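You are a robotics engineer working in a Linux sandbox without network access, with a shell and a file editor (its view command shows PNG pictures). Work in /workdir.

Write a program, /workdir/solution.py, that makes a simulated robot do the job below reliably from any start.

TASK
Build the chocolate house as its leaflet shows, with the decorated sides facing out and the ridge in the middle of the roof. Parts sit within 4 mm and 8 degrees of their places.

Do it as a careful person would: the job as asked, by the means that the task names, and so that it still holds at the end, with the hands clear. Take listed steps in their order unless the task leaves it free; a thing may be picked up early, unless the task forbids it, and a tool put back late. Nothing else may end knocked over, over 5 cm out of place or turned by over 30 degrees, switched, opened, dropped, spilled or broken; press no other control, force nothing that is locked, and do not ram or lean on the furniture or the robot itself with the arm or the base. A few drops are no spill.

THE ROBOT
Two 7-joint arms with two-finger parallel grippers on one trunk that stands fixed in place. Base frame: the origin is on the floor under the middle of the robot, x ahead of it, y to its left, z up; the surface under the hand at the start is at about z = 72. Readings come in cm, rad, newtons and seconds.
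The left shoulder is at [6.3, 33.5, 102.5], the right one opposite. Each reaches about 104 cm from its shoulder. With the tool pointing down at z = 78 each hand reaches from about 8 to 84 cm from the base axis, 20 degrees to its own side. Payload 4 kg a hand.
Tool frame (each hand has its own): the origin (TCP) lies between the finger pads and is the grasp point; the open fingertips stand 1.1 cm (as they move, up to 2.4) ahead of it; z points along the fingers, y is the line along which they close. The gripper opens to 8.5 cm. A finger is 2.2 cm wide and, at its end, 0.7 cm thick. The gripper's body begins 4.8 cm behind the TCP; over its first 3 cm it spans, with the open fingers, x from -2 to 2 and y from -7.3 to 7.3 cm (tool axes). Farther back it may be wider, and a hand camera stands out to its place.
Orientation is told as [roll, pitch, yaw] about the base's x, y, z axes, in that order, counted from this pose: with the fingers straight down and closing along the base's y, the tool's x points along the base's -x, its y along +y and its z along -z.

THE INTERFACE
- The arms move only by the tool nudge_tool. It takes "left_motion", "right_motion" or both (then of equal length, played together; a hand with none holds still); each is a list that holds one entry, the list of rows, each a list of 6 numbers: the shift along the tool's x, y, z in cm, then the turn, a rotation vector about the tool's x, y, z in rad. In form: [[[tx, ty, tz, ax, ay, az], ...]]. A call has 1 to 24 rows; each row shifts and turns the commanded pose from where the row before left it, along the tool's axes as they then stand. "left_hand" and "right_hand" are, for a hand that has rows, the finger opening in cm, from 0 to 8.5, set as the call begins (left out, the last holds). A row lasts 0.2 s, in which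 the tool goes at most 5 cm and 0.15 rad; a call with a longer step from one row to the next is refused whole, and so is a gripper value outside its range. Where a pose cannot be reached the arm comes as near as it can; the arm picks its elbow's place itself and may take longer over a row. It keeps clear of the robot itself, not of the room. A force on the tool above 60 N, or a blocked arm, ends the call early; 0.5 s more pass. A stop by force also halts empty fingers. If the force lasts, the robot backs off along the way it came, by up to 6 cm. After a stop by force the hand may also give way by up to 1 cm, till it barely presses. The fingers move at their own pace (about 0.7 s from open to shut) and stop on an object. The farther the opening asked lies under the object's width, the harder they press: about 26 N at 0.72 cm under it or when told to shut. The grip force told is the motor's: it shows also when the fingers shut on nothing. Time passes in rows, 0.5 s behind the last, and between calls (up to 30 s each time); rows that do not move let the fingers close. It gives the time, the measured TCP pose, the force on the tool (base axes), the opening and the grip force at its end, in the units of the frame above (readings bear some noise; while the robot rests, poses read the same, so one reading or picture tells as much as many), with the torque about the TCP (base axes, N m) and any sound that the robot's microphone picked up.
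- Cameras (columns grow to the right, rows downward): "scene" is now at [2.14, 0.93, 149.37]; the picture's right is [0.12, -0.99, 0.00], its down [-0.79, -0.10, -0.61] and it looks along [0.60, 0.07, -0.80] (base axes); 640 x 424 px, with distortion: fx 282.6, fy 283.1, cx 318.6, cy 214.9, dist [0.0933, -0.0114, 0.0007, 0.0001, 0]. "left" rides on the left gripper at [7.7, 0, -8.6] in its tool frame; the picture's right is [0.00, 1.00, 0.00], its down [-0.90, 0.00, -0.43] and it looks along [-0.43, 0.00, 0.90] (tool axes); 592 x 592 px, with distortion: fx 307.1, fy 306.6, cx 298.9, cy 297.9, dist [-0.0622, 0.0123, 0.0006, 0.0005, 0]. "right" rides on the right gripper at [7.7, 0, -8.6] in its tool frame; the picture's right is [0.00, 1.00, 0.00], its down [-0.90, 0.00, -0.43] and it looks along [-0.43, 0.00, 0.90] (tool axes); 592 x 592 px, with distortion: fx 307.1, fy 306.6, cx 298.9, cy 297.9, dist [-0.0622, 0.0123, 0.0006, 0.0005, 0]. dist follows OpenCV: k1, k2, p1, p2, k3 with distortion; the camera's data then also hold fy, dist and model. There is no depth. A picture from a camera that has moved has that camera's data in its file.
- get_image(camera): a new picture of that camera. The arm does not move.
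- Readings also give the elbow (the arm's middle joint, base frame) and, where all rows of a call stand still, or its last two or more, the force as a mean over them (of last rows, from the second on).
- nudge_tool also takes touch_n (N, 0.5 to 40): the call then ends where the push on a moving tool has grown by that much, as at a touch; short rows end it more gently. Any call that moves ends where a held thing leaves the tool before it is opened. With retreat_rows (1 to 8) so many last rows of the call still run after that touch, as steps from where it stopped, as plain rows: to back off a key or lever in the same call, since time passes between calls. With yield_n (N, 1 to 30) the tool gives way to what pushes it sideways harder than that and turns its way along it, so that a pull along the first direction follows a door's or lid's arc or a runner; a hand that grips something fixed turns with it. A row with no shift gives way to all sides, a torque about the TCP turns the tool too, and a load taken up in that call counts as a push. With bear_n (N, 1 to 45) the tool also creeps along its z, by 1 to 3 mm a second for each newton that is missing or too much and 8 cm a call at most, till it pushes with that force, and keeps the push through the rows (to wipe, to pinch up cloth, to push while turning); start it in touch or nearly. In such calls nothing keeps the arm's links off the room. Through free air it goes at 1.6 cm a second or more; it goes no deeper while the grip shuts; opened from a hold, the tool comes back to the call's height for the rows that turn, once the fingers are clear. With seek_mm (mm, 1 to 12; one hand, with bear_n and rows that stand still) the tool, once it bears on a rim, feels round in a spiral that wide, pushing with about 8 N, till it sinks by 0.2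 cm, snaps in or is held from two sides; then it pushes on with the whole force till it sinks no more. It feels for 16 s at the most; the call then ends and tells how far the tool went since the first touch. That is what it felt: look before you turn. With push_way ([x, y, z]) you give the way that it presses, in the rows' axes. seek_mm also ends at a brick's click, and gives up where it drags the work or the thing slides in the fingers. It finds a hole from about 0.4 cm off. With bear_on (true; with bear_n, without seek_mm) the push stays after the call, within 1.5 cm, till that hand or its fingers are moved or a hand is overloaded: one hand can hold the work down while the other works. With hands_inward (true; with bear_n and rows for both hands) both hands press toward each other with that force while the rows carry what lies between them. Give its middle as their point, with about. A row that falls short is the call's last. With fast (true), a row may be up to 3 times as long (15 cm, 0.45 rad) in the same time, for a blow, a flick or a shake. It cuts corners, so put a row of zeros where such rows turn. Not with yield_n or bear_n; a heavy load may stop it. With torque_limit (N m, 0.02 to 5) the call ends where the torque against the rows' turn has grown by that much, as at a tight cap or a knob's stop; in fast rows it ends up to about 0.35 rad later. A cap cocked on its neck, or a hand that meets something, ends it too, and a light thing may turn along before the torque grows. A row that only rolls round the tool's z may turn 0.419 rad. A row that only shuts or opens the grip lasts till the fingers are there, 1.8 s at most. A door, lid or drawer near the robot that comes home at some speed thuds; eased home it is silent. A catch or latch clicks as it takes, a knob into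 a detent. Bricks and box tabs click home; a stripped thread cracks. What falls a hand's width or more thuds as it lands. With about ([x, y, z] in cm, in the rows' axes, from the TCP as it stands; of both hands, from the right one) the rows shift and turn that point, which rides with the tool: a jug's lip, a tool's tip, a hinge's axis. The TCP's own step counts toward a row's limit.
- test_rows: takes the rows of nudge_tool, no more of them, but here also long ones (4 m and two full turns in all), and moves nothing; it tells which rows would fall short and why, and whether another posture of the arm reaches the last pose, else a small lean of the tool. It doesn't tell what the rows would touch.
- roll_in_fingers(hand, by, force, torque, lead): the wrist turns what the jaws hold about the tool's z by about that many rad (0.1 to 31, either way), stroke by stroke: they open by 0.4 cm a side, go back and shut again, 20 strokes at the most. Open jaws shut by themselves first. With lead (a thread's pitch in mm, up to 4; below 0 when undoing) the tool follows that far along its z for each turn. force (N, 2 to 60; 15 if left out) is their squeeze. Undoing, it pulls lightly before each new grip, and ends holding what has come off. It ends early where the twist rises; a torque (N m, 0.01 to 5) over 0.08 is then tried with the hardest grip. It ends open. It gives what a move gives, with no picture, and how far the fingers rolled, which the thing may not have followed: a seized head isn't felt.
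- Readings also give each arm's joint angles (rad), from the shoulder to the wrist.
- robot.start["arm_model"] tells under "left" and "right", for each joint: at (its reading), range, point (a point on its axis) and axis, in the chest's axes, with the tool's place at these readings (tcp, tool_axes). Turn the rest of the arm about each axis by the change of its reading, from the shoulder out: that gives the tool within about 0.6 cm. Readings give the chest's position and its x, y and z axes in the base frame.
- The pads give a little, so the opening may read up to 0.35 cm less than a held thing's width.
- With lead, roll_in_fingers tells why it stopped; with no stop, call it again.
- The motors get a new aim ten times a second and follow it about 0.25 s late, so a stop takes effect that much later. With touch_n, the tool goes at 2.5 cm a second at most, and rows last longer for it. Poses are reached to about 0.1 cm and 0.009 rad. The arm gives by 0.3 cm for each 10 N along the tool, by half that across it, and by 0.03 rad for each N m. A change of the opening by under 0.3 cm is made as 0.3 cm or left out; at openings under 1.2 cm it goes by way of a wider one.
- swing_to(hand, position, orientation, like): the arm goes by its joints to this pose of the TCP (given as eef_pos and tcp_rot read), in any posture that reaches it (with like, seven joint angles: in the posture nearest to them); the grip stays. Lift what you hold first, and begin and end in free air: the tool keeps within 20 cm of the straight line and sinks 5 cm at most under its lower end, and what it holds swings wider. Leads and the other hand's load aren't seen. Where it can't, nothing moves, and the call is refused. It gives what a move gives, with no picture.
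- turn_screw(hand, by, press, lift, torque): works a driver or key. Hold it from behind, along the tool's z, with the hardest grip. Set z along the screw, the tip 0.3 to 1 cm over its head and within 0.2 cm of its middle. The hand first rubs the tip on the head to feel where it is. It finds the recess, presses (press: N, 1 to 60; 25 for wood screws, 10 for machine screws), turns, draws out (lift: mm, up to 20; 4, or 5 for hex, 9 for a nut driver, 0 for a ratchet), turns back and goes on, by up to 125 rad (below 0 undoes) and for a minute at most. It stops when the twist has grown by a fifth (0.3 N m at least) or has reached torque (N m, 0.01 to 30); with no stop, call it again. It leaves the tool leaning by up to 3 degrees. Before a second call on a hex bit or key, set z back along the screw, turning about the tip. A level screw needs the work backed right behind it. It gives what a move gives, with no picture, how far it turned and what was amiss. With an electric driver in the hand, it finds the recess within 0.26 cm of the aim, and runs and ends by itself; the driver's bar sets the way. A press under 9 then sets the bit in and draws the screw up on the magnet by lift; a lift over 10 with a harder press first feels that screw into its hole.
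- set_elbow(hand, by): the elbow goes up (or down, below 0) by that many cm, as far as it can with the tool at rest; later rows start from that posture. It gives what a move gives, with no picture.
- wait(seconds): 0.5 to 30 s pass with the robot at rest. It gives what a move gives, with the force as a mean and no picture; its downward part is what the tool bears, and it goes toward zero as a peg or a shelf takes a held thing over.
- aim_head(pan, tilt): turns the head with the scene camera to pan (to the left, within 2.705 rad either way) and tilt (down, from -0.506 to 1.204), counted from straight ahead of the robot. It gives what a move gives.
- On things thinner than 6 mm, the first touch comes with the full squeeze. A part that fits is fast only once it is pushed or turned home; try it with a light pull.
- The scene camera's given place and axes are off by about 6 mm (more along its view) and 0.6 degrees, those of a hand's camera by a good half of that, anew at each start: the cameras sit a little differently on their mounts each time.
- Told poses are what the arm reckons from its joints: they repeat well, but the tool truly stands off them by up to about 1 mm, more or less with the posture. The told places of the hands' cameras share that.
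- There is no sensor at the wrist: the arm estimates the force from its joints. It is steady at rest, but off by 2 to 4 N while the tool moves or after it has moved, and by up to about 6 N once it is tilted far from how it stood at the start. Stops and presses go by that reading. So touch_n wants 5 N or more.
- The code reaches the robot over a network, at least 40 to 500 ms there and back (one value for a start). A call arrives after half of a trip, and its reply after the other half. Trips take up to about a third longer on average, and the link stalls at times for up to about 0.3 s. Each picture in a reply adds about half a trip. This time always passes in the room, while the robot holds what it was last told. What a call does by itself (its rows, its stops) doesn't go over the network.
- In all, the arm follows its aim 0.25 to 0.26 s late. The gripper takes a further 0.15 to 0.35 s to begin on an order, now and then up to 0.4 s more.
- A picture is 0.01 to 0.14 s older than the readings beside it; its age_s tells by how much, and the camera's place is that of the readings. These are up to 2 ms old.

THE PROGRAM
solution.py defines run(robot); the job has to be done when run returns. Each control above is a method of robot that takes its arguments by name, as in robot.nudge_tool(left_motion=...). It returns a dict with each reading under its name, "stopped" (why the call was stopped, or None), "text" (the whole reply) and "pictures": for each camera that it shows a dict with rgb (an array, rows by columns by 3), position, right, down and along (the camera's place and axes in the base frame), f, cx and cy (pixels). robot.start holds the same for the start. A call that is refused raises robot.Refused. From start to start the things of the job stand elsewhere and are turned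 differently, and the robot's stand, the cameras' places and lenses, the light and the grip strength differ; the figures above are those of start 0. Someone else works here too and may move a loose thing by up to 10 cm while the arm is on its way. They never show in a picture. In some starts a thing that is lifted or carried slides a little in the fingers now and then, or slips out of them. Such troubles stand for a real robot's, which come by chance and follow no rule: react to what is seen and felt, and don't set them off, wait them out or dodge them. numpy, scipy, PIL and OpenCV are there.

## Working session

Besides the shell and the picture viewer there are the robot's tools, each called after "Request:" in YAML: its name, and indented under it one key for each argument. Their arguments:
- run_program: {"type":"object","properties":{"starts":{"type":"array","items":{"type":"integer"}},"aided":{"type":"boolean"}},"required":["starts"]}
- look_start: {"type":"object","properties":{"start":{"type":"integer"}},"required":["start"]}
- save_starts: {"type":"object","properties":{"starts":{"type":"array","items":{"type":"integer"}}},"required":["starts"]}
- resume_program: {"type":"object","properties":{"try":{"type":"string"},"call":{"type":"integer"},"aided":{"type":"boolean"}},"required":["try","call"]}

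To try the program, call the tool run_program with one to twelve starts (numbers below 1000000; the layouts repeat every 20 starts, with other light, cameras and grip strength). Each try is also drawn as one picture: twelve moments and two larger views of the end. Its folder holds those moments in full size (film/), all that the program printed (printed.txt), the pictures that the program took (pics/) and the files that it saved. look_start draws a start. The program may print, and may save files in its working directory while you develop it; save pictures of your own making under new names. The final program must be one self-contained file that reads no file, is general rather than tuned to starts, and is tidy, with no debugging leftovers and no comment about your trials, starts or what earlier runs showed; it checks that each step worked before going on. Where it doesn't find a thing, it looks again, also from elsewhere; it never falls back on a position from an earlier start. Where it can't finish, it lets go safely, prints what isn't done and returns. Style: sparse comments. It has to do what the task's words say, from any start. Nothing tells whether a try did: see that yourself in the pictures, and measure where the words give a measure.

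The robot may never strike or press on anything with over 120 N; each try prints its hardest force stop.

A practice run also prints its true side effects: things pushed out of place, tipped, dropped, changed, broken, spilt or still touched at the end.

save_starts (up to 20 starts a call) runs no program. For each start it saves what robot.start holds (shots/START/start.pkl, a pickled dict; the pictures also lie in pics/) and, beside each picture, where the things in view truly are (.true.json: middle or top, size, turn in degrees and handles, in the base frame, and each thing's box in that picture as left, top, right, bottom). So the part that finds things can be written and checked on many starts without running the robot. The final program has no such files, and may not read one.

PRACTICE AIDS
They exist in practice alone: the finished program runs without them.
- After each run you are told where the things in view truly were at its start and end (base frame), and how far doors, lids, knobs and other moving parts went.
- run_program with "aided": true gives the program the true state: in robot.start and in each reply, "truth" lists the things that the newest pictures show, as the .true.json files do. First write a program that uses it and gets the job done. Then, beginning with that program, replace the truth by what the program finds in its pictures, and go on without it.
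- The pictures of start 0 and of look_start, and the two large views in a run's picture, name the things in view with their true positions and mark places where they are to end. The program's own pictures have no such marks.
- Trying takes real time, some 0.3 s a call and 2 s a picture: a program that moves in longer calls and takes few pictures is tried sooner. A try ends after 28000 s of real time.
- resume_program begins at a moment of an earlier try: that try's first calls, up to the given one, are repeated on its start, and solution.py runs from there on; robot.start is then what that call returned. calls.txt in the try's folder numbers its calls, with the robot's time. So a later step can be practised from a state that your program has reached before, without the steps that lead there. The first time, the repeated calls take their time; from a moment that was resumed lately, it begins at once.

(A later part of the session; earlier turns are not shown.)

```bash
        left.other, right.other = right, left
        self.things = []

    def room(self):
        return [t for t in self.things if not t.lost and not t.root.lost]

    def scene(self):
        return self.room() + [t for arm in self.arms for t in (arm.hand, *arm.links)]

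    def obstacles(self, arm, with_other=True):
        return [t for t in self.room() if t is not arm.held] + [arm.other.hand, *arm.other.links] * with_other

    def travel(self, arm, goal, q, opening=None):
        way = route(arm, goal, q, self.obstacles(arm), opening)
        for mover in (arm.other, arm):
            if way is None and not mover.held and self.park(mover):
                way = route(arm, goal, q, self.obstacles(arm), opening)
        if way is None:
            raise Trouble(f"there is no clear way for the {arm.side} arm")
        poses, joints = way
        if not near(arm.pose, poses[0], 0.5, 2) and not arm.move(poses[0], step=2.0):
            raise Trouble(f"the {arm.side} arm met something")
        if not arm.move(poses[1:], opening=opening):
            raise Trouble(f"the {arm.side} arm met something")
        if not near(arm.pose, poses[-1], 0.8, 3) or (not arm.held and abs(arm.joints - joints).max() > 0.6):
            arm.swing(poses[-1], joints)
        if not near(arm.pose, poses[-1], 0.8, 3):
            raise Trouble(f"the {arm.side} arm fell short")
        if not near(poses[-1], goal, 0.1, 1):
            self.creep(arm, goal)

    def approach(self, arm, T, q, opening=None, height=0.0):
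        """Travels to free air near the pose."""
        others = self.obstacles(arm, arm.other.held is not None)
        for goal, joints in exits(arm, T, arm.solve(T, q)[0][0], others, 2.5, opening, height):
            return self.travel(arm, goal, joints, opening)
        raise Trouble(f"the {arm.side} hand cannot get to its work")

    def creep(self, arm, poses):
        start = arm.pose
        if not arm.move(poses, step=0.5, touch_n=9):
            arm.move(between(arm.pose, start, int(apart(arm.pose, start)[0] / 2) + 1)[0], step=0.5)
            raise Trouble(f"the {arm.side} hand touched something")

    def park(self, arm):
        """Takes the arm out to its side; returns whether it moved."""
        goal = arm.forward(arm.PARKED[None])[0][0]
        way = None if near(arm.pose, goal, 3, 10) else route(arm, goal, arm.PARKED, self.obstacles(arm))
        return way is not None and arm.move(way[0][0], step=2.0) and arm.move(way[0][1:])

    def clear_view(self):
        for arm in self.arms + self.arms[:1]:
            if not arm.held:
                self.park(arm)

    def watch(self, arm, ghost, merit, elevations, keep_off=(), aside=-99):
        """Brings the arm's camera to where it would see most of the ghost, weighing directions by their merit.
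        Its wrist stays so far to its own side. Returns whether there was such a place."""
        target = apply(ghost.pose, ghost.shape.centre * (1, 1, 0.5))
        obstacles = self.obstacles(arm) + list(keep_off)
        scene = [t for t in self.obstacles(arm.other, False) if not near(t.pose, ghost.pose, 0.1, 1)] + [*keep_off[:1], ghost]

        def view(T):
            camera = copy(arm.lens)
            camera.told = T @ arm.camera
            seen = len(Edges(camera, [ghost], scene + [Thing("hand", T, shape=gripper(8.5))]).pixels)
            return (seen + 5) * merit(unit(camera.told[:3, 3] - target)) / norm(camera.told[:3, 3] - target)

        best = []
        for T, q, cost in [(arm.pose, arm.joints, None)] * (arm.width > 8) + viewpoints(arm, target, (27, 35), elevations):
            bodies = arm.bodies(T, q, 8.5)
            if ((apply(T, -20 * Z) - target)[1] * np.sign(arm.points[1, 1]) > aside
                    and clearance(bodies, [], 10) >= 10 and clearance(bodies, obstacles, 4) >= 4):
                best.append((view(T) * (1.3 if cost is None else 1 / (1 + 0.15 * cost + 0.05 * norm(q - arm.joints))), T, q))
            if len(best) == 50:
                break
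        for _, T, q in sorted(best, key=lambda b: -b[0])[:6]:
            if T is not arm.pose and route(arm, T, q, self.obstacles(arm), 8.5):
                self.travel(arm, T, q, 8.5)
            if near(arm.pose, T, 1, 4):
                return True
        return False


# ---------------------------------------------------------------- finding and measuring

def level(node):
    """Puts a board's model flat on the table."""
    T = node.local
    node.local = spot(T[0, 3], T[1, 3], np.degrees(np.arctan2(T[1, 0], T[0, 0])),
                      TABLE_Z - (node.shape.low[2] if node.shape else 0))


class Surveyor(Robot):
    """Keeps the models of the things where the things are."""

    def __init__(self, robot):
        super().__init__(robot)
        self.head = Thing("mount", np.eye(4))
        for name in ("base", "roof holder", "wall holder", "leaflet", "ridge"):
            thing = Thing(name, spot(55, 0, z=TABLE_Z), berth=1.5 * (name == "leaflet"))
            thing.lost = True
            self.things += [thing] + [Thing(part, spot(x, y), thing) for part, x, y in STOCK.get(name, [])]
        self.base = self.things[0]
        self.seen = set()

    def overview(self, pan=0.05):
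        self.robot.aim_head(pan=pan, tilt=0.92)
        return Picture(self.robot.get_image(camera="scene")["pictures"]["scene"], self.head)

    def locate(self, thing, pictures, reach):
        """Searches the pictures for a thing within reach of where it was, and puts its model at the likeliest pose.
        Returns the share of its edges that show there."""
        group = [t for t in self.things if t.rides_on(thing) and (t is thing or not t.lost)]
        scene = [t for t in self.scene() if t not in group]
        boards = [t for t in scene if t.name in ("base", *STOCK)]
        part, was = thing.name in PINCHES, thing.pose
        dropped = part and thing in self.seen
        step = 1.2 if part else 2.5
        places = thing.middle[:2] + list(product(np.arange(-(reach // step), reach // step + 1) * step, repeat=2))
        places = np.c_[places, np.full(len(places), TABLE_Z)]
        for board in boards * dropped:
            places[(abs(apply(inv(board.pose), places)) < board.shape.high)[:, :2].all(1), 2] = board.pose[2, 3]
        moves = np.tile(np.eye(4), (len(places), 1, 1))
        moves[:, :3, 3] = places
        groups = [moves @ turn("z", yaw) @ T for T in lying(thing.name)[:3 if dropped else 1] for yaw in range(0, 360, 15)]
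        sway = spread((0.6, 0.6, 0.5), (9, 9, 6)) if dropped else spread((step / 2, step / 2, 0), (0, 0, 6))
        found = scan([Colours(p, scene) for p in pictures], [(t.shape, inv(was) @ t.pose) for t in group],
                     groups + [was[None]] * dropped, sway)
        best = 0, 0, was
        for score, T in [f for f in found[:5] if f[0] > max(0, 0.6 * found[0][0])]:
            self.place(thing, T)
            free = {thing: spread(0.4, 5)} if dropped else {thing.root: spread((0.5, 0.5, 0), (0, 0, 2))}
            edges = share(fit(pictures, group, scene + group, free, list(free)))
            best = max(best, (score * edges ** 2, edges, thing.pose), key=lambda b: b[0])
        self.place(thing, best[2])
        return best[1]

    def place(self, thing, pose):
        if thing.name in PINCHES:
            thing.set_down(pose)
        else:
            thing.local = pose

    def find(self, thing):
        """Looks for a lost thing with the head, then with a hand from one side after another.
        A part that has fallen must show in two pictures of a hand."""
        fallen = thing.name in PINCHES and thing in self.seen
        was, pictures = thing.pose, []
        self.clear_view()
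        for attempt in range(8):
            if attempt in (0, 4):
                self.place(thing, was)
                edges = self.locate(thing, [self.overview(0.05 - 0.05 * attempt)], 28 if thing in self.seen and not attempt else 48)
            else:
                pictures = pictures[-1:] + self.look_at(thing, pictures[-2:])
                edges = self.locate(thing, pictures, 7 if edges > 0.5 else 22) if pictures else 0
            if edges > 0.6 and (not fallen or (len(pictures) == 2 and attempt != 4)):
                thing.lost = False
                self.seen.update(t for t in self.things if t.rides_on(thing))
                return self.settle(thing, pictures) if fallen else None
            if edges < 0.4:
                self.place(thing, was)
        self.place(thing, was)
        raise Stuck(f"the {thing.name} is not to be found")

    def look_at(self, thing, earlier):
        """A picture of the thing by the nearer free hand, from another side than the earlier ones."""
        def merit(direction):
            fresh = min([norm(direction - unit(p.pose[:3, 3] - thing.middle)) for p in earlier] + [0.8])
            return fresh ** 2 * (1.5 - (thing.name == "tree") * direction @ thing.pose[:3, 2])

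        for arm in sorted(self.arms, key=lambda arm: abs(arm.points[1, 1] - thing.middle[1])):
            if not arm.held and self.watch(arm, Thing(thing.name, thing.pose), merit, (45, 60, 75)):
                return [arm.picture()]
        return []

    def settle(self, part, pictures):
        """Refines the pose of a fallen part: a tree by the corners of its trunk, a plate by what it lies on."""
        start, best = part.pose, (-1, None)
        for spin in range(0, 90, 15) if part.name == "tree" else [0]:
            part.set_down(start @ turn("z", spin))
            hits = fit(pictures, [part], self.scene(), {part: spread(0.2, (3, 3, 6))})[part][0]
            best = max(best, (hits, part.pose), key=lambda b: b[0])
        T = best[1]
        middle = apply(T, part.shape.centre)
        for rest, top in product(lying(part.name) * (part.name != "tree"),
                                 [TABLE_Z] + [t.pose[2, 3] for t in self.room() if t.name in ("base", *STOCK)]):
            flat = Thing("spot", T @ inv(rest))
            level(flat)
            flat = spot(*middle[:2], z=top) @ frame(flat.local[:3, :3]) @ rest
            others = [t for t in self.room() if t is not part]
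            if near(flat, T, 0.5, 5) and clearance([(part.shape, raised(flat, 0.1))], others, 0.1) > 0.02:
                T = flat
        part.set_down(T)

    def measure(self, pictures, board, reach):
        """Fits the board with all on it, as the first picture's arm reckons; raises Trouble if it has moved."""
        things = [t for t in self.room() if t.rides_on(board)]
        level(board)
        was = board.local
        free = {board: spread((reach, reach, 0.12), (0.25, 0.25, 4 * reach)),
                **{p.slack: spread(0.15, 0.25) for p in pictures[1:]}}
        edges = share(fit(pictures, things, self.scene(), free, [board] * (reach > 0.3)))
        if edges < 0.68 and board.shape:
            fitted, board.local = board.local, was
            again = self.locate(board, pictures, 13)
            if again < edges + 0.1:
                board.local = fitted
            edges = max(edges, again)
        if edges < 0.5:
            board.local, (board if board.shape else things[0]).lost = was, True
            raise Trouble(f"the {things[0].name} is not where it was")
        if not near(board.local, was, 2.2, 8):
            raise Trouble(f"the {things[0].name} has moved")

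    def review(self):
        """Checks with the head whether anything stands elsewhere now."""
        self.clear_view()
        picture = self.overview()
        for root in {t.root: None for t in self.room() if t.root.name != "hand"}:
            things, was = [t for t in self.room() if t.rides_on(root)], root.local
            found = fit([picture], things, self.scene(), {root: spread((0.7, 0.7, 0), (0, 0, 2))}, [root])
            if share(found) < 0.55:
                root.local = was
                (root if root.shape else things[0]).lost = sum(total for _, total in found.values()) > 40

    def calibrate(self, arm):
        """Finds how the hand's camera sits on its mount, from pictures of the base with the wrist rolled."""
        centre = self.base.pose[:3, 3]
        ahead = unit(unit((centre - arm.points[1]) * (1, 1, 0)) * 0.4 - Z)
        across = unit(np.cross(ahead, Z))
        T = frame(np.array([np.cross(across, ahead), across, ahead]).T, centre - 19 * ahead)
        T = min((T, T @ turn("z", 180)), key=lambda T: abs(arm.solve(T)[0][0, 6]))
        pictures, seen_from = [], []
        for roll in (-75, 0, 75):
            goal = T @ turn("z", roll)
            self.travel(arm, goal, arm.solve(goal)[0][0], 8.5)
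            pictures.append(arm.picture())
            if len(pictures) == 1:
                self.locate(self.base, pictures, 6)
            self.measure(pictures[-1:], self.base, 0.6)
            seen_from.append(inv(self.base.pose) @ pictures[-1].pose)
        spreads = np.r_[spread(0.4, 0.5), spread((2, 2, 0.06), (0.3, 0.3, 5))]
        level(self.base)

        def errors(x):
            mount, base = twist(x[:6] * spreads[:6]), self.base.pose @ twist(x[6:] * spreads[6:])
            return np.concatenate([x] + [untwist(inv(p.told @ mount) @ base @ S) / spread(0.04, 0.1)
                                         for p, S in zip(pictures, seen_from)])

        result = least_squares(errors, np.zeros(12))
        if abs(result.fun).max() > 7:
            raise Trouble(f"the pictures of the {arm.side} hand disagree")
        arm.mount.local = twist(result.x[:6] * spreads[:6])
        self.base.local = self.base.local @ twist(result.x[6:] * spreads[6:])
        arm.calibrated = True
        self.park(arm)

    def calibrate_head(self):
        """Corrects the head camera's pose by the base, which the hands have measured, and the other things with it."""
        picture = self.overview()
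        before = picture.pose
        if share(fit([picture], [self.base], self.scene(), {self.head: spread(0.6, 0.7)}, [self.head])) < 0.6:
            self.head.local = np.eye(4)
        correction = picture.pose @ inv(before)
        for root in {t.root for t in self.room()} - {self.base}:
            root.local = correction @ root.local
            level(root)

    def check_hold(self, arm, pictures):
        """Measures how the part lies in the fingers; returns whether it has slid."""
        part, pads, scene = arm.held, arm.held.parent, self.scene()
        was = pads.local
        steady = fit(pictures, [part], scene, {pads: spread((0.07, 0.04, 0.07), (0.4, 0.8, 0.4))}, reaches=(3, 2, 2))
        best = steady[part][0] * 1.15 + 6, pads.local, steady
        for shift_by, turn_by in ((0.3, 2), (0.7, 7), (0.5, 25)):
            if share(best[2]) < 0.8:
                pads.local = was
                fit(pictures, [part], scene, {pads: spread((shift_by, 0.04, shift_by), (0.4, turn_by, 0.4))}, [pads], (5,))
                found = fit(pictures, [part], scene, {pads: spread((0.3, 0.04, 0.3), (0.4, 3, 0.4))}, reaches=(3, 2, 2))
                best = max(best, (found[part][0], pads.local, found), key=lambda b: b[0])
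        pads.local = best[1] if share(best[2]) > 0.35 else was
        return not near(was, pads.local, 0.3, 3)


# ---------------------------------------------------------------- building

class Builder(Surveyor):
    PECKS = [(0, 0, 0), (0, 0, 0), (0, 0.12, 0), (0, -0.12, 0), (0.17, 0, 0), (-0.17, 0, 0), (0, 0.24, 0), (0, -0.24, 0)]

    def __init__(self, robot):
        super().__init__(robot)
        self.built = {}

    def take(self, plan):
        arm, part, grip = plan.arm, plan.part, plan.grip
        giver = arm.other if plan.meeting else None

        def tool():
            return part.pose @ turn("x", plan.lean) @ grip.pose

        def look(reach):
            if giver:
                self.check_hold(giver, [giver.picture(), arm.picture()])
            else:
                self.measure([arm.picture()], part.root, reach)

        if giver:
            self.travel(giver, *plan.meeting)
        opening = min(8.5, round(grip.opening + 0.25 * abs(plan.lean), 1))
        self.approach(arm, tool() @ grip.away, plan.pick_q, opening, 0 if giver else 8)
        if plan.seat and not giver:
            self.post_watcher(plan)
        look(0.6)
        arm.move(between(arm.pose, tool() @ grip.away, 2)[0], step=2.0)
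        self.creep(arm, [tool() @ grip.away] + [tool()] * (not part.loose and not giver))
        if part.loose or giver:
            look(0.35)
            self.creep(arm, [tool() @ grip.away, tool()])
        else:
            look(0.25)
        if not near(arm.pose, tool(), 1.0, 5):
            raise Trouble(f"the {part.name} has moved")
        if not near(arm.pose, tool(), 0.2, 1.2):
            arm.move(tool(), step=0.5)
        arm.set_fingers(0.0)
        if abs(arm.width - grip.width) > 0.35:
            self.release(arm, grip)
            part.lost = not giver
            raise Trouble(f"the fingers missed the {part.name}")
        up = Z if part.loose else part.pose[:3, 2] - np.radians(plan.lean) * part.pose[:3, 1]
        part.local = part.local @ turn("x", plan.lean)
        if giver:
            giver.let_go()
        self.clasp(arm, part, grip)
        if giver:
            self.release(giver, giver.grip)
        else:
            arm.move(shift(*1.5 * up) @ arm.pose, step=0.6)

    def clasp(self, arm, part, grip):
        """The part rides with the hand from now on, squared by the pads."""
        pads = Thing("pads", shift(z=fingertip(grip.width) - 1.2), arm.hand)
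        ideal = inv(grip.pose)
        off = untwist(inv(pads.pose) @ part.pose @ inv(ideal) @ pads.local) * (1, 0, 1, 0, 1, 0)
        part.parent, part.local = pads, twist(off) @ inv(pads.local) @ ideal
        arm.held, arm.grip = part, grip

    def release(self, arm, grip):
        if arm.held:
            arm.let_go()
        arm.set_fingers(grip.opening)
        arm.move(arm.pose @ grip.away, step=0.6)

    def post_watcher(self, plan):
        """Brings the other hand's camera to where it will see the part over its seat."""
        arm = plan.arm
        end = plan.seat.hover @ (inv(arm.load[1]) if arm.held else plan.grip.pose)
        poses, joints = sweep(arm, arm.pose, arm.joints, raised(end, 6), plan.put_q)
        keep_off = [ghost for T, q in [(end, plan.put_q), *zip(poses[::-5], joints[::-5])]
                    for ghost in ghosts(arm.bodies(T, q, plan.grip.opening))]
        if not self.watch(arm.other, Thing(plan.part.name, plan.seat.hover),
                          lambda direction: 0.35 + abs(direction @ end[:3, 1]), (28, 42), keep_off, 16):
            self.park(arm.other)

    def put(self, plan):
        arm, part, seat = plan.arm, plan.part, plan.seat

        def tool(pose):
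            return pose @ inv(part.pose) @ arm.pose

        def look(reach):
            pictures = [arm.picture(), arm.other.picture()]
            self.measure(pictures, seat.board, reach)
            if self.check_hold(arm, pictures) and Plan(arm, part, [seat], self.room()).cost == np.inf:
                raise Trouble(f"the {part.name} has slid in the fingers")

        self.approach(arm, tool(seat.entry), plan.put_q, height=2.5)
        look(0.6)
        self.creep(arm, [tool(seat.entry), tool(seat.hover)])
        for x, y, yaw in self.PECKS:
            for _ in range(3):
                look(0.25)
                close = near(part.pose, seat.hover, 0.3, 1.5)
                arm.move(tool(seat.hover @ spot(x, y, yaw)), step=0.5)
                if close:
                    break
            arm.move(tool(raised(seat.pose, 0.0 if seat.slotted else 0.08) @ spot(x, y, yaw)), step=0.2, touch_n=6)
            if part.pose[2, 3] - seat.pose[2, 3] < 0.4:
                break
            arm.move(raised(arm.pose, 0.6), step=0.5)
        else:
            raise Trouble(f"the {part.name} does not go in")
        self.release(arm, arm.grip)
        pictures = [arm.picture(), arm.other.picture()]
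        part.parent, part.local = seat.board, seat.rest
        if seat.place is not None:
            self.built[seat.place] = part
        self.measure(pictures, seat.board, 0.25)
        self.check_seated([part], pictures)

    def check_seated(self, parts, pictures):
        for part in parts:
            rest = part.local
            found = fit(pictures, [part], self.scene(), {part: spread(0.2, 3)}, [part])
            fitted, part.local = part.local, rest
            steady = fit(pictures, [part], self.scene(), {part: spread(0.05, 1)}, reaches=(3, 2))
            part.local = rest
            off = not near(fitted @ shift(*part.shape.centre), rest @ shift(*part.shape.centre), 0.4, 8)
            if steady[part][1] > 40 and (max(share(found), share(steady)) < 0.4 or (off and share(found) > share(steady) + 0.15)):
                self.built = {place: t for place, t in self.built.items() if t is not part}
                part.set_down(part.pose)
                part.lost = True
        if any(part.lost for part in parts):
            raise Trouble(f"the {next(part.name for part in parts if part.lost)} does not sit right")

    def best_plan(self, arms, part, choices):
        return min((Plan(arm, part, choices, self.room()) for arm in arms), key=lambda plan: plan.cost)

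    def choose(self, places):
        """The plan for the next part of a step. A part that has fallen goes first."""
        name = PLACES[places[0]][0]
        parts = [t for t in self.room() if t.name == name and t not in self.built.values()]
        choices = [seat for place in places for seat in seats(self.base, place)]
        for arm in self.arms:
            if arm.held:
                choices += spare_seats(arm.held, self.room())
                plan = self.best_plan([arm], arm.held, choices)
                return plan if plan.cost < 20 else self.best_plan([arm.other], arm.held, choices)
        for part in parts:
            if part.loose:
                plan = self.best_plan(self.arms, part, choices + spare_seats(part, self.room()))
                return plan if plan.cost < 20 else self.best_plan(self.arms, part, [])
        plans = {(i, k): self.best_plan(self.arms, part, seats(self.base, place))
                 for i, part in enumerate(parts) for k, place in enumerate(places)}

        def total(key):
            rest = plans.get((1 - key[0], 1 - key[1]))
            return plans[key].cost + (0.9 * min(rest.cost, 50) if rest else 0)

        plan = plans[min(plans, key=total)]
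        return plan if plan.cost < np.inf else self.best_plan(self.arms, parts[0], spare_seats(parts[0], self.room()))

    def open_places(self):
        return [place for place in range(len(PLACES)) if place not in self.built]

    def advance(self):
        """Does the next thing that is needed; returns whether the house is finished."""
        for thing in self.things:
            if thing.lost:
                self.find(thing)
        if not all(arm.calibrated for arm in self.arms):
            for arm in self.arms:
                if not arm.calibrated:
                    self.calibrate(arm)
            self.calibrate_head()
        places = self.open_places()
        if not places:
            return self.inspect()
        plan = self.choose([place for place in places if PLACES[place][0] == PLACES[places[0]][0]])
        if plan.cost == np.inf:
            raise Trouble(f"there is no grip for the {plan.part.name}")
        watched = not plan.arm.held and not plan.meeting
        if not plan.arm.held:
            self.take(plan)
        if plan.seat:
            if not watched:
                self.post_watcher(plan)
            self.put(plan)
        return False

    def inspect(self):
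        self.clear_view()
        pictures = self.look_at(self.base, [])
        pictures += self.look_at(self.base, pictures)
        if pictures:
            self.measure(pictures, self.base, 0.6)
            self.check_seated(list(self.built.values()), pictures)
        return True

    def build(self):
        tries, trouble = Counter(), None
        while True:
            stage = len(self.built)
            tries[stage] += 1
            if tries[stage] > 12:
                raise Stuck(trouble or "no try brought it further")
            try:
                if trouble and tries[stage] % 3 == 0:
                    self.review()
                if self.advance():
                    return
            except Trouble as cause:
                trouble = cause

    def stand_down(self):
        """Lowers what a hand still holds till it rests, lets it go, and takes the hands away."""
        for arm in self.arms:
            with suppress(Trouble):
                if arm.held:
                    height = apply(arm.held.pose, arm.held.shape.corners)[:, 2].min() - TABLE_Z
                    arm.move(raised(arm.pose, -height), step=0.4, touch_n=6)
                    self.release(arm, arm.grip)
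        self.clear_view()


def run(robot):
    builder = Builder(robot)
    try:
        builder.build()
    except Stuck as cause:
        missing = [PLACES[place][0] for place in builder.open_places()]
        print(f"Not finished: {cause}. Not in place: {', '.join(missing) or 'none that is known'}.")
    builder.stand_down()
E
python3 - <<'E'
p='/workdir/src/a_geom.py';s=open(p).read()
s=s.replace("from copy import copy\n","from collections import Counter\nfrom contextlib import suppress\nfrom copy import copy\n")
s=s.replace('''    """A step did not work."""
''','''    """A step did not work and has to be tried anew."""


class Stuck(Exception):
    """The job cannot be finished."""
''')
open(p,'w').write(s)
E
cat > src/z_dev.py <<'E'

# ---- DEV
import pickle as _pk, time as _tm, traceback as _tb, io as _io
np.set_printoptions(precision=2, suppress=True, linewidth=200)
_D = dict(npic=0, nfit=0, ncall=0, t=0, truth=None, b=None)
_log = open("log.txt", "w")
def LOG(*a):
    print("[%d %.0fs]" % (_D["ncall"], _D["t"]), *a, file=_log, flush=True)
_CL = ("Shape", "Thing", "Picture", "Arm", "Builder", "Grip", "Seat", "Plan")
def _plain(o, memo):
    if id(o) in memo: return memo[id(o)]
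    if isinstance(o, Shape):
        for n, s in SHAPES.items():
            if s is o: return ("@shape", n)
        if hasattr(o, "key"): return ("@gripper", o.key)
    if isinstance(o, _Robot): return None
    if type(o).__name__ in _CL:
        r = memo[id(o)] = {"@": type(o).__name__}
        for k, v in o.__dict__.items():
            r[k] = ("@rgb", o.idx) if k == "rgb" else None if k.startswith("_") else _plain(v, memo)
        return r
    if isinstance(o, dict): return {"@dict": [(_plain(k, memo), _plain(v, memo)) for k, v in o.items()]}
    if isinstance(o, set): return {"@set": [_plain(v, memo) for v in o]}
    if isinstance(o, (list, tuple)): return [_plain(v, memo) for v in o]
    return None if callable(o) else o
_snaps = open("snaps.pkl", "wb")
def SNAP(tag, **k):
    _D["nfit"] += 1
    _pk.dump((_D["nfit"], tag, _plain(dict(k, call=_D["ncall"]), {})), _snaps); _snaps.flush()
    return _D["nfit"]
_g0 = gripper
def gripper(o):
    s = _g0(o); s.key = o; return s
_pi = Picture.__init__
def _pinit(self, data, *a):
    _pi(self, data, *a); self.idx = _D["npic"]
Picture.__init__ = _pinit
class _Robot:
    def __init__(s, r): s.r = r; s.start = r.start; s.Refused = r.Refused
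    def __getattr__(s, n):
        def f(**k):
            try: o = getattr(s.r, n)(**k)
            except s.Refused as e:
                LOG("  REFUSED", n, e); raise
            _D["ncall"] += 1; _D["t"] = o.get("time", _D["t"])
            if n == "get_image":
                _D["npic"] += 1
                if "truth" in o: _D["truth"] = o["truth"]; SNAP("truth", idx=_D["npic"], truth=repr(o["truth"]))
            else:
                for arm in _D["b"].arms:
                    h = arm.side
                    if h + "_motion" in k or k.get("hand") == h:
                        e = ""
                        if h + "_motion" in k:
                            T = arm.pose
                            for r in k[h + "_motion"][0]: T = T @ twist(r)
                            R = Rot.from_euler("xyz", o[h + "_tcp_rot"]).as_matrix() @ DOWN
                            e = "d %s err %s %.1f" % (T[:3, 3] - arm.pose[:3, 3], o[h + "_eef_pos"] - T[:3, 3], apart(T, frame(R))[1])
                        snd = [l for l in o.get("text", "").split("\n") if "sound" in l or "heard" in l]
                        LOG("   ", n[:5], h[0], len(k[h + "_motion"][0]) if h + "_motion" in k else "", np.array(o[h + "_eef_pos"]), e, "q", np.array(o[h + "_joint angles"]), "w", o[h + "_width"], "F", o[h + "_ft_force"], (o["stopped"] or "")[:110], *snd)
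            return o
        return f
def _wrap(cls, name, pre=None, post=None):
    f = getattr(cls, name) if cls else globals().get(name)
    def g(*a, **k):
        c = pre(*a, **k) if pre else None
        t = _tm.time()
        try: r = f(*a, **k)
        except (Trouble, Stuck) as e:
            if not getattr(e, "seen", 0): e.seen = 1; LOG("TROUBLE in", name, e); print("[%d] trouble in" % _D["ncall"], name + ":", e)
            raise
        if post: post(c, r, _tm.time() - t, *a, **k)
        return r
    setattr(cls, name, g) if cls else globals().__setitem__(name, g)
def _v(T):
    v = untwist(T); return "%s %s" % (v[:3], np.degrees(v[3:]).round(1))
def _truth(t):
    c = [x for x in _D["truth"] or [] if x["name"].endswith(t.name)]
    if not c: return ""
    x = min(c, key=lambda x: norm(x["centre"] - t.middle))
    return "TRUE off %s yaw %s/%.0f tilt %s/%.0f" % (t.middle - x["centre"], x["yaw"], np.degrees(np.arctan2(t.pose[1, 0], t.pose[0, 0])), x["tilt"], np.degrees(np.arccos(min(1, t.pose[2, 2]))))
def _fit_pre(pictures, things, scene, free, search=None, reaches=(5, 3, 2, 2)):
    return SNAP("fit", pictures=pictures, things=things, scene=scene, free=free, search=search, reaches=reaches), {n: n.local for n in free}
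def _fit_post(c, r, dt, pictures, things, scene, free, *a, **k):
    LOG(" fit#%d" % c[0], [p.idx for p in pictures], "%.2f" % share(r), " ".join("%s %d/%d" % (t.name[-5:], *r[t]) for t in things if r[t][1])[:80], "|", "; ".join(n.name[-6:] + " " + _v(inv(c[1][n]) @ n.local) for n in free))
_wrap(None, "fit", _fit_pre, _fit_post)
_wrap(Builder, "__init__", lambda s, r: _D.update(b=s))
_wrap(Builder, "take", lambda s, p, *a: LOG("TAKE#%d" % SNAP("take", b=s, plan=p), p.part.name, p.arm.side, "cost %.1f" % p.cost, "lean", p.lean, "meet" * bool(p.meeting), "at", p.part.pose[:3, 3], "grip", p.grip.pose[:3, 3], p.grip.pose[:3, 2], p.grip.pose[:3, 1], "q", p.pick_q, "->", p.put_q))
_wrap(Builder, "put", lambda s, p, *a: LOG("PUT#%d" % SNAP("put", b=s, plan=p), p.part.name, p.seat.board.name, p.seat.local[:3, 3], "q", p.put_q), lambda c, r, dt, s, p: LOG("DONE", p.part.name, _truth(p.part)))
_wrap(Builder, "calibrate", None, lambda c, r, dt, s, arm: LOG("MOUNT", arm.side, _v(arm.mount.local)))
_wrap(Builder, "travel", lambda s, arm, goal, q, *a: LOG("  travel#%d" % SNAP("travel", b=s, arm=arm, goal=goal, q=q, a=a), arm.side, goal[:3, 3], "q", q))
_wrap(Builder, "watch", None, lambda c, r, dt, s, arm, *a: LOG("  watch %.1fs" % dt, r, (arm.pose @ arm.camera)[:3, 3]))
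_wrap(Builder, "locate", lambda s, t, p, reach: SNAP("locate", b=s, thing=t, pictures=p, reach=reach), lambda c, r, dt, s, t, p, reach: LOG("LOCATE#%d %.1fs" % (c, dt), t.name, "%.2f" % r, t.middle, t.pose[:3, 1], _truth(t)))
_wrap(Builder, "find", None, lambda c, r, dt, s, t: LOG("FOUND", t.name, t.middle, t.pose[:3, 1], t.pose[:3, 2], _truth(t)))
def _hold_post(c, r, dt, s, arm, p):
    LOG(" HOLD#%d" % c[0], "SLID" * r, _v(inv(c[1]) @ arm.held.parent.local), _truth(arm.held))
    if r: print("[%d] slid" % _D["ncall"], arm.held.name, _v(inv(c[1]) @ arm.held.parent.local))
_wrap(Builder, "check_hold", lambda s, arm, p: (SNAP("hold", b=s, arm=arm, pictures=p), arm.held.parent.local), _hold_post)
_wrap(Builder, "choose", lambda s, p: SNAP("choose", b=s, places=p), lambda c, r, dt, s, p: LOG("CHOOSE#%d %.1fs" % (c, dt)))
_wrap(Builder, "advance"); _wrap(Builder, "review", lambda s: LOG("REVIEW")); _wrap(Builder, "build")
_run = run
def run(robot):
    t0 = _tm.time(); c0 = _tm.process_time()
    try: _run(_Robot(robot))
    except Exception:
        LOG(_tb.format_exc()); print(_tb.format_exc()[-600:])
    print("DEV built %d calls %d pics %d sim %.0fs real %.0fs cpu %.0fs" % (len(_D["b"].built), _D["ncall"], _D["npic"], _D["t"], _tm.time() - t0, _tm.process_time() - c0))
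E
sed -i "s/if '@dict' in o:return/if '@set' in o:return {un(v) for v in o['@set']}\n                if '@dict' in o:return/" dv.py
sed -i "s/k=run.get(n);st=/k=run.get(n);k.pop('call',0);st=/" dv.py
./mk.sh
```

```text
1666 solution.py
```

```bash
cd /workdir && wc -l src/*.py && cat mk.sh && cat src/a_geom.py
```

```text
  359 src/a_geom.py
  280 src/b_vision.py
  130 src/c_arm.py
  266 src/d_plan.py
  524 src/e_build.py
  107 src/z_dev.py
 1666 total
#!/bin/bash
cd /workdir
if [ "$1" = final ]; then cat src/[a-g]*.py > solution.py; else cat src/[a-g]*.py src/z_dev.py > solution.py; fi
python3 -m py_compile solution.py && wc -l solution.py
"""Builds the chocolate house: finds the parts by fitting their models to the camera pictures,
plans a grip and a way for each, and sets it into its place. Lengths are in cm."""
from collections import Counter
from contextlib import suppress
from copy import copy
from functools import lru_cache
from itertools import islice, product

import cv2
import numpy as np
from numpy.linalg import inv, norm
from scipy.ndimage import gaussian_filter, gaussian_filter1d
from scipy.optimize import least_squares
from scipy.spatial import ConvexHull
from scipy.spatial.transform import Rotation as Rot

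TABLE_Z = 72.0
TAB = 0.8
X, Y, Z = np.eye(3)
DOWN = np.diag([-1.0, 1.0, -1.0])


class Trouble(Exception):
    """A step did not work and has to be tried anew."""


class Stuck(Exception):
    """The job cannot be finished."""


# ---------------------------------------------------------------- poses

def shift(x=0.0, y=0.0, z=0.0):
    T = np.eye(4)
    T[:3, 3] = x, y, z
    return T


def frame(R, p=(0, 0, 0)):
    T = shift(*p)
    T[:3, :3] = R
    return T


def turn(axis, degrees):
    return frame(Rot.from_euler(axis, degrees, degrees=True).as_matrix())


def spot(x, y, yaw=0.0, z=0.0):
    return shift(x, y, z) @ turn("z", yaw)


def twist(v):
    return frame(cv2.Rodrigues(np.array(v[3:], float))[0], v[:3])


def untwist(T):
    return np.r_[T[:3, 3], Rot.from_matrix(T[:3, :3]).as_rotvec()]


def apply(T, P):
    return np.asarray(P, float) @ T[:3, :3].T + T[:3, 3]


def undone(poses):
    U = np.zeros_like(poses) + np.eye(4)
    U[..., :3, :3] = poses[..., :3, :3].swapaxes(-1, -2)
    U[..., :3, 3:] = -U[..., :3, :3] @ poses[..., :3, 3:]
    return U


def spread_over(poses, P):
    """The points as they lie at each of the poses."""
    return (P @ poses[:, :3, :3].transpose(0, 2, 1) + poses[:, None, :3, 3]).reshape(-1, 3)


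def apart(A, B):
    """Distance and angle (degrees) between two poses."""
    v = untwist(inv(A) @ B)
    return norm(v[:3]), np.degrees(norm(v[3:]))


def near(A, B, distance, degrees):
    return all(np.less(apart(A, B), (distance, degrees)))


def unit(V):
    return V / (norm(V, axis=-1, keepdims=True) + 1e-12)


def raised(T, height):
    return shift(z=height) @ T


def between(A, B, count):
    """So many poses on the straight way from A to B, with B as the last."""
    v = untwist(inv(A) @ B)
    return np.array([A @ twist(v * k / count) for k in range(1, count + 1)])


# ---------------------------------------------------------------- models

TABLE, DARK, MILK, BASE, SLOT, GOLD, WOOD, CREAM, GREEN, PINK, WINDOW, PAPER, ROBOT, UNKNOWN = range(14)


class Shape:
    """A union of convex solids, each given as (material, corner points)."""

    def __init__(self, solids, spacing=0.4):
        planes, points, tangents = [], [], []
        for _, V in solids:
            V = np.asarray(V, float)
            hull = ConvexHull(V)
            faces = hull.equations[np.unique(hull.equations.round(4) + 0.0, axis=0, return_index=True)[1]]
            planes.append(faces)
            V = V[hull.vertices]
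            on = abs(V @ faces[:, :3].T + faces[:, 3]) < 1e-4
            for i, j in zip(*np.nonzero(np.triu(on.astype(int) @ on.T >= 2, 1))):
                length = norm(V[j] - V[i])
                if length > 0.25:
                    n = max(1, round(length / spacing))
                    points.append(V[i] + ((np.arange(n) + 0.5) / n)[:, None] * (V[j] - V[i]))
                    tangents.append(np.tile((V[j] - V[i]) / length, (n, 1)))
        self.hulls = [(faces, np.min(V, 0), np.max(V, 0)) for faces, (_, V) in zip(planes, solids)]
        self.materials = np.array([m for m, _ in solids])
        self.planes = np.vstack(planes)
        self.owner = np.repeat(np.arange(len(planes)), [len(p) for p in planes])
        self.starts = np.searchsorted(self.owner, np.arange(len(planes)))
        self.points, self.tangents = np.vstack(points), np.vstack(tangents)
        self.corners = np.vstack([V for _, V in solids])
        self.skin = np.vstack([self.corners, self.points[::2]])
        self.low, self.high = self.corners.min(0), self.corners.max(0)
        self.centre = (self.low + self.high) / 2
        self.radius = norm(self.corners - self.centre, axis=1).max()

    def cast(self, origin, rays):
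        """Depth, material and normal where each ray first meets the shape."""
        along = rays @ self.planes[:, :3].T
        along[along == 0] = 1e-12
        t = -(self.planes[:, :3] @ origin + self.planes[:, 3]) / along
        entering = np.where(along < 0, t, -np.inf)
        enter = np.maximum.reduceat(entering, self.starts, axis=1)
        leave = np.minimum.reduceat(np.where(along > 0, t, np.inf), self.starts, axis=1)
        enter[(enter > leave) | (enter < 0.5)] = np.inf
        solid = enter.argmin(1)
        face = np.where(self.owner == solid[:, None], entering, -np.inf).argmax(1)
        return enter.min(1), self.materials[solid], self.planes[face, :3]

    def distance(self, P, limit):
        """A lower bound of the least distance of the points from the shape, up to limit."""
        P = P[((P > self.low - limit) & (P < self.high + limit)).all(1)]
        for planes, low, high in self.hulls if len(P) else []:
            boxed = np.maximum(low - P, P - high).max(1)
            near = boxed < limit
            if near.any():
                limit = min(limit, np.maximum(boxed[near], (P[near] @ planes[:, :3].T + planes[:, 3]).max(1)).min())
        return limit


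def box(material, xs, ys, zs):
    return material, list(product(xs, ys, zs))


def sheet(material, outline, ys=(-0.3, 0.3)):
    return material, [(x, y, z) for x, z in outline for y in ys]


def mirrored(outline):
    return outline + [(-x, z) for x, z in outline]


def lathe(material, profile, sides=16, x=0.0, y=0.0, squash=1.0):
    angles = np.arange(sides) * 2 * np.pi / sides
    return material, [(x + r * np.cos(a), y + squash * r * np.sin(a), z) for r, z in profile for a in angles]


def slot(x, y, length, width=0.7):
    return box(SLOT, (x - length / 2, x + length / 2), (y - width / 2, y + width / 2), (-0.01, 0.003))


def tab(material, length):
    return box(material, (-length / 2, length / 2), (-0.3, 0.3), (-TAB, 0))


def windows(x, half, zs):
    return [box(WINDOW, (s * x - half, s * x + half), (-0.33, -0.29), zs) for s in (-1, 1)]


# A board's origin is the middle of its top. A part's origin is the middle of the line on which it
# stands; its decorated side faces -y.
HOUSE_Y, APEX, EAVE = 2.0, 9.6, 4.95
SHAPES = {
    "base": Shape(
        [box(BASE, (-10.3, 10.3), (-8.3, 8.3), (-1.4, 0)), box(GOLD, (-11.3, 11.3), (-9.3, 9.3), (-1.7, -1.4)),
         slot(0, 6.7, 6.1), slot(0, -2.7, 6.1), slot(0, -3.85, 2.1)]
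        + [s for k in (-1, 1) for s in (slot(k * 4.2, 2, 0.7, 5.5), slot(k * 8.2, -2.6, 1.3, 1.3),
                                        slot(k * 5.2, -6.9, 4.1))]
        + [lathe(CREAM, [(0.8, 0), (0.8, 0.06)], 12, x, y, 0.67) for x, y in ((0.3, -5), (-0.3, -6.2), (0.3, -7.4))]),
    "wall holder": Shape([box(WOOD, (-6.5, 6.5), (-13, 13), (-1.6, 0)), slot(0, 10.5, 6.1), slot(0, 3.5, 6.1),
                          slot(0, -3.5, 5.5), slot(0, -10.5, 5.5)]),
    "roof holder": Shape([box(WOOD, (-7.5, 7.5), (-14, 14), (-1.6, 0)), slot(0, 11, 12.1), slot(0, 4.5, 12.1),
                          slot(4.8, -1.4, 2.1), slot(-3.2, -1.4, 4.1), slot(-3.2, -6.6, 4.1),
                          slot(5.2, -8.5, 1.3, 1.3), slot(-2.5, -12.2, 1.3, 1.3)]),
    "wall": Shape([sheet(DARK, mirrored([(4.3, 0), (4.3, 4.9)])), tab(DARK, 5.4)] + windows(2.1, 1.2, (1.5, 3.6))),
    "gable": Shape(
        [sheet(DARK, mirrored([(4.5, 0), (4.5, 5.1)]) + [(0, APEX)]), tab(DARK, 6.0),
         sheet(PINK, mirrored([(0.85, 7.2), (0.5, 7.6)]) + [(0, 6.0)], (-0.33, -0.29))]
        + [sheet(DARK, [(k * x, z) for x, z in outline]) for k in (-1, 1) for outline in (
            [(4.5, 3.0), (5.35, 4.25), (4.5, 5.1)], [(5.35, 4.25), (5.85, 4.75), (5.45, 5.15), (EAVE, APEX - EAVE)])]
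        + windows(3.0, 0.8, (1.75, 3.9))),
    "door": Shape([sheet(PINK, mirrored([(1.4, 0)] + [(1.4 * np.cos(a), 2.9 + 1.4 * np.sin(a))
                                                      for a in np.radians([0, 20, 40, 60, 80])])), tab(PINK, 2.0),
                   sheet(CREAM, mirrored([(0.55, 3.35), (0.35, 3.65)]) + [(0, 2.6)], (-0.33, -0.29))]),
    "roof slab": Shape([box(MILK, (-6, 6), (-0.3, 0.3), (-TAB, 6.1))]
                       + [(MILK, [(k * x, y, z) for x, y in ((3.87, 0.3), (4.35, 0.3), (4.0, 0.8), (3.87, 0.8))
                                  for z in (0.3, 4.4)]) for k in (-1, 1)]),
    "ridge": Shape([sheet(CREAM, [(0, 1.55), (0, 2.02), (k * 1.94, 0.08), (k * 1.9, 0), (k * 1.55, 0)], (-6, 6))
                    for k in (-1, 1)]
                   + [sheet(DARK, [(0, 1.9), (k, 1.0), (k, 4.1), (0, 4.1)], (-1, 1)) for k in (-1, 1)]
                   + [box(CREAM, (-1.12, 1.12), (-1.12, 1.12), (4.1, 4.4))]),
    "tree": Shape([box(DARK, (-0.6, 0.6), (-0.6, 0.6), (-TAB, 0.8)),
                   lathe(GREEN, [(1.8, 0.7), (1.8, 1.55), (1.25, 2.6)]),
                   lathe(GREEN, [(1.45, 2.6), (1.45, 3.4), (0.8, 4.55)]),
                   lathe(GREEN, [(1.05, 4.55), (1.05, 5.12), (0.1, 6.5)])], 0.3),
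    "fence": Shape([sheet(CREAM, mirrored([(3.1, 0), (3.1, 0.86)])), tab(CREAM, 4.0),
                    box(CREAM, (-2.6, 2.6), (-0.2, 0.2), (1.55, 1.9))]
                   + [sheet(CREAM, [(x + u, z) for u, z in mirrored([(0.45, 0.86), (0.45, 2.5)]) + [(0, 3.0)]])
                      for x in (-2.6, -1.3, 0, 1.3, 2.6)]),
    "leaflet": Shape([(PAPER, [(x, y, z) for x in (-21, 21) for y, z in ((-9.65, 0), (-0.1, 26.5), (9.65, 0))])], 1.0),
}
STOCK = {
    "wall holder": [("wall", 0, -10.5), ("wall", 0, -3.5), ("gable", 0, 3.5), ("gable", 0, 10.5)],
    "roof holder": [("roof slab", 0, 4.5), ("roof slab", 0, 11), ("door", 4.8, -1.4), ("fence", -3.2, -1.4),
                    ("fence", -3.2, -6.6), ("tree", 5.2, -8.5), ("tree", -2.5, -12.2)],
}
TAB_LENGTH = {"wall": 5.4, "gable": 6.0, "roof slab": 12.0, "door": 2.0, "fence": 4.0}
SYMMETRY = {"tree": (0, 90, 180, 270), "fence": (0, 180), "ridge": (0, 180)}

# The steps of the leaflet, with the places of the parts on the base.
ON_ROOF = shift(0, -EAVE, APEX - EAVE) @ turn("x", -45) @ shift(0, -0.3, TAB)
STEPS = [
    ("wall", [spot(4.2, HOUSE_Y, 90), spot(-4.2, HOUSE_Y, -90)]),
    ("gable", [spot(0, 6.7, 180), spot(0, -2.7)]),
    ("door", [spot(0, -3.85)]),
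    ("roof slab", [spot(0, HOUSE_Y, yaw) @ ON_ROOF for yaw in (90, -90)]),
    ("ridge", [spot(0, HOUSE_Y, 0, APEX + 0.6 * np.sqrt(2) - 1.55)]),
    ("tree", [spot(8.2, -2.6), spot(-8.2, -2.6)]),
    ("fence", [spot(5.2, -6.9), spot(-5.2, -6.9)]),
]
PLACES = [(name, T) for name, poses in STEPS for T in poses]


def propped(degrees):
    """A slab turned up from the roof by so much, with its lower edge still in the gables' hooks."""
    return shift(0, 0.3, 0.6 * np.sin(np.radians(degrees)) - TAB) @ turn("x", degrees) @ shift(0, -0.3, TAB)


def lying(name):
    """The ways in which a thing can lie on a flat top, with its middle over the origin."""
    shape = SHAPES[name]
    turns = {"tree": [turn("x", 101)], "ridge": [turn("y", a) for a in (0, 101, 180)]}.get(
        name, [turn("x", 90), turn("x", -90)] if name in TAB_LENGTH else [np.eye(4)])
    return [shift(*-apply(T, shape.centre)[:2], -apply(T, shape.corners)[:, 2].min()) @ T for T in turns]


def fingertip(opening):
    """How far the fingertips stand ahead of the TCP."""
    return np.sqrt(5.715 ** 2 - (opening / 2 - 0.49) ** 2) - 3.2


@lru_cache(maxsize=None)
def gripper(opening):
    y, z = opening / 2, fingertip(opening)
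    elbow = (6.0 + 0.08 * opening, -5.4 - 0.26 * opening)
    links = [
        (1.1, [(y, z), (y + 0.7, z), (y, z - 3.75), (y + 0.7, z - 3.75)]),
        (0.75, [(y + 0.7, z - 0.6), (y + 1.3, z - 0.7), (y + 0.7, z - 3.9), (y + 1.5, z - 3.9)]),
        (1.6, [(y + 0.1, z - 3.95), (y + 1.9, z - 3.95), (y + 3.2, z - 5.0), (y + 2.6, z - 6.0), (y + 0.1, z - 5.3)]),
        (1.95, [(y + 0.1, z - 5.0), (y + 1.5, z - 5.0), (0.6, -7.7), (2.0, -8.3)]),
        (1.9, [(y + 2.0, z - 5.6), (y + 3.2, z - 5.0), (elbow[0] + 0.6, elbow[1]), (elbow[0], elbow[1] - 1.0),
               (elbow[0] - 0.8, elbow[1])]),
        (0.6, [(3.0, -8.0), (3.0, -9.5), (elbow[0], elbow[1] - 0.8), (elbow[0] - 1.2, elbow[1] + 1.0)])]
    solids = [(ROBOT, [(x, k * v, w) for x in (-half, half) for v, w in outline]) for half, outline in links for k in (-1, 1)]
    solids += [lathe(ROBOT, [(2.2, -6.4), (3.9, -8.0), (3.9, -14.5)], 10, squash=1.1),
               box(ROBOT, (-2.0, 2.0), (-2.6, 2.6), (-8.0, -5.2)),
               box(ROBOT, (-6.3, -3.0), (-1.6, 1.6), (-11.5, -6.3)),
               sheet(ROBOT, [(6.2, -9.3), (9.2, -7.9), (10.7, -11.0), (7.6, -12.4), (3.7, -12.6)], (-1.6, 1.6)),
               lathe(ROBOT, [(4.6, -14.5), (4.6, -35.0)], 8),
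               box(ROBOT, (0, 8.0), (-5.0, 5.0), (-19.0, -14.0))]
    return Shape(solids, 0.6)


class Thing:
    """Something with a pose relative to what carries it."""

    def __init__(self, name, local, parent=None, shape=None, berth=0.0):
        self.name, self.local, self.parent = name, local, parent
        self.shape = shape or SHAPES.get(name)
        self.berth, self.lost = berth, False

    @property
    def pose(self):
        return self.local if self.parent is None else self.parent.pose @ self.local

    def set_down(self, pose):
        """The thing lies at the pose from now on, on a spot of the table of its own."""
        self.parent = Thing("spot", spot(*apply(pose, self.shape.centre)[:2], z=TABLE_Z))
        self.local = inv(self.parent.local) @ pose

    @property
    def loose(self):
        return self.root.name == "spot"

    @property
    def root(self):
        return self if self.parent is None else self.parent.root

    @property
    def middle(self):
        return apply(self.pose, self.shape.centre)

    def rides_on(self, other):
        return self is other or (self.parent is not None and self.parent.rides_on(other))


def trace(bodies, origin, rays):
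    """What each ray meets among the (shape, pose) bodies: index, depth, material and normal."""
    depth = np.where(rays[:, 2] < -0.02, (TABLE_Z - origin[2]) / np.minimum(rays[:, 2], -0.02), 1e4)
    material = np.where(depth < 1e4, TABLE, UNKNOWN)
    index, normal = np.full(len(rays), -1), np.tile(Z, (len(rays), 1))
    for k, (shape, T) in enumerate(bodies):
        to = apply(T, shape.centre) - origin
        near = np.nonzero(to @ to - np.maximum(rays @ to, 0) ** 2 < shape.radius ** 2)[0]
        for i in np.array_split(near, len(near) // 4000 + 1) if len(near) else []:
            t, m, n = shape.cast(apply(inv(T), origin), rays[i] @ T[:3, :3])
            hit = t < depth[i]
            i = i[hit]
            depth[i], material[i], index[i], normal[i] = t[hit], m[hit], k, n[hit] @ T[:3, :3].T
    return index, depth, material, normal


def gap(a, poses, b, B, limit):
    """The least clearance, up to limit, between shape a at any of the poses and shape b at pose B."""
    T = inv(B) @ np.reshape(poses, (-1, 4, 4))
    centres = spread_over(T, a.centre[None])
    T = T[norm(centres - centres.clip(b.low, b.high), axis=1) < a.radius + limit]
    if not len(T):
        return limit
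    return min(b.distance(spread_over(T, a.skin), limit), a.distance(spread_over(undone(T), b.skin), limit))


def clearance(bodies, obstacles, limit):
    """The least clearance, up to limit, of the (shape, poses) bodies from the table and the obstacles."""
    for shape, poses in bodies:
        limit = min(limit, spread_over(np.reshape(poses, (-1, 4, 4)), shape.corners)[:, 2].min() - TABLE_Z)
        for thing in obstacles:
            if limit > 0:
                limit = gap(shape, poses, thing.shape, thing.pose, limit + thing.berth) - thing.berth
    return limit
```

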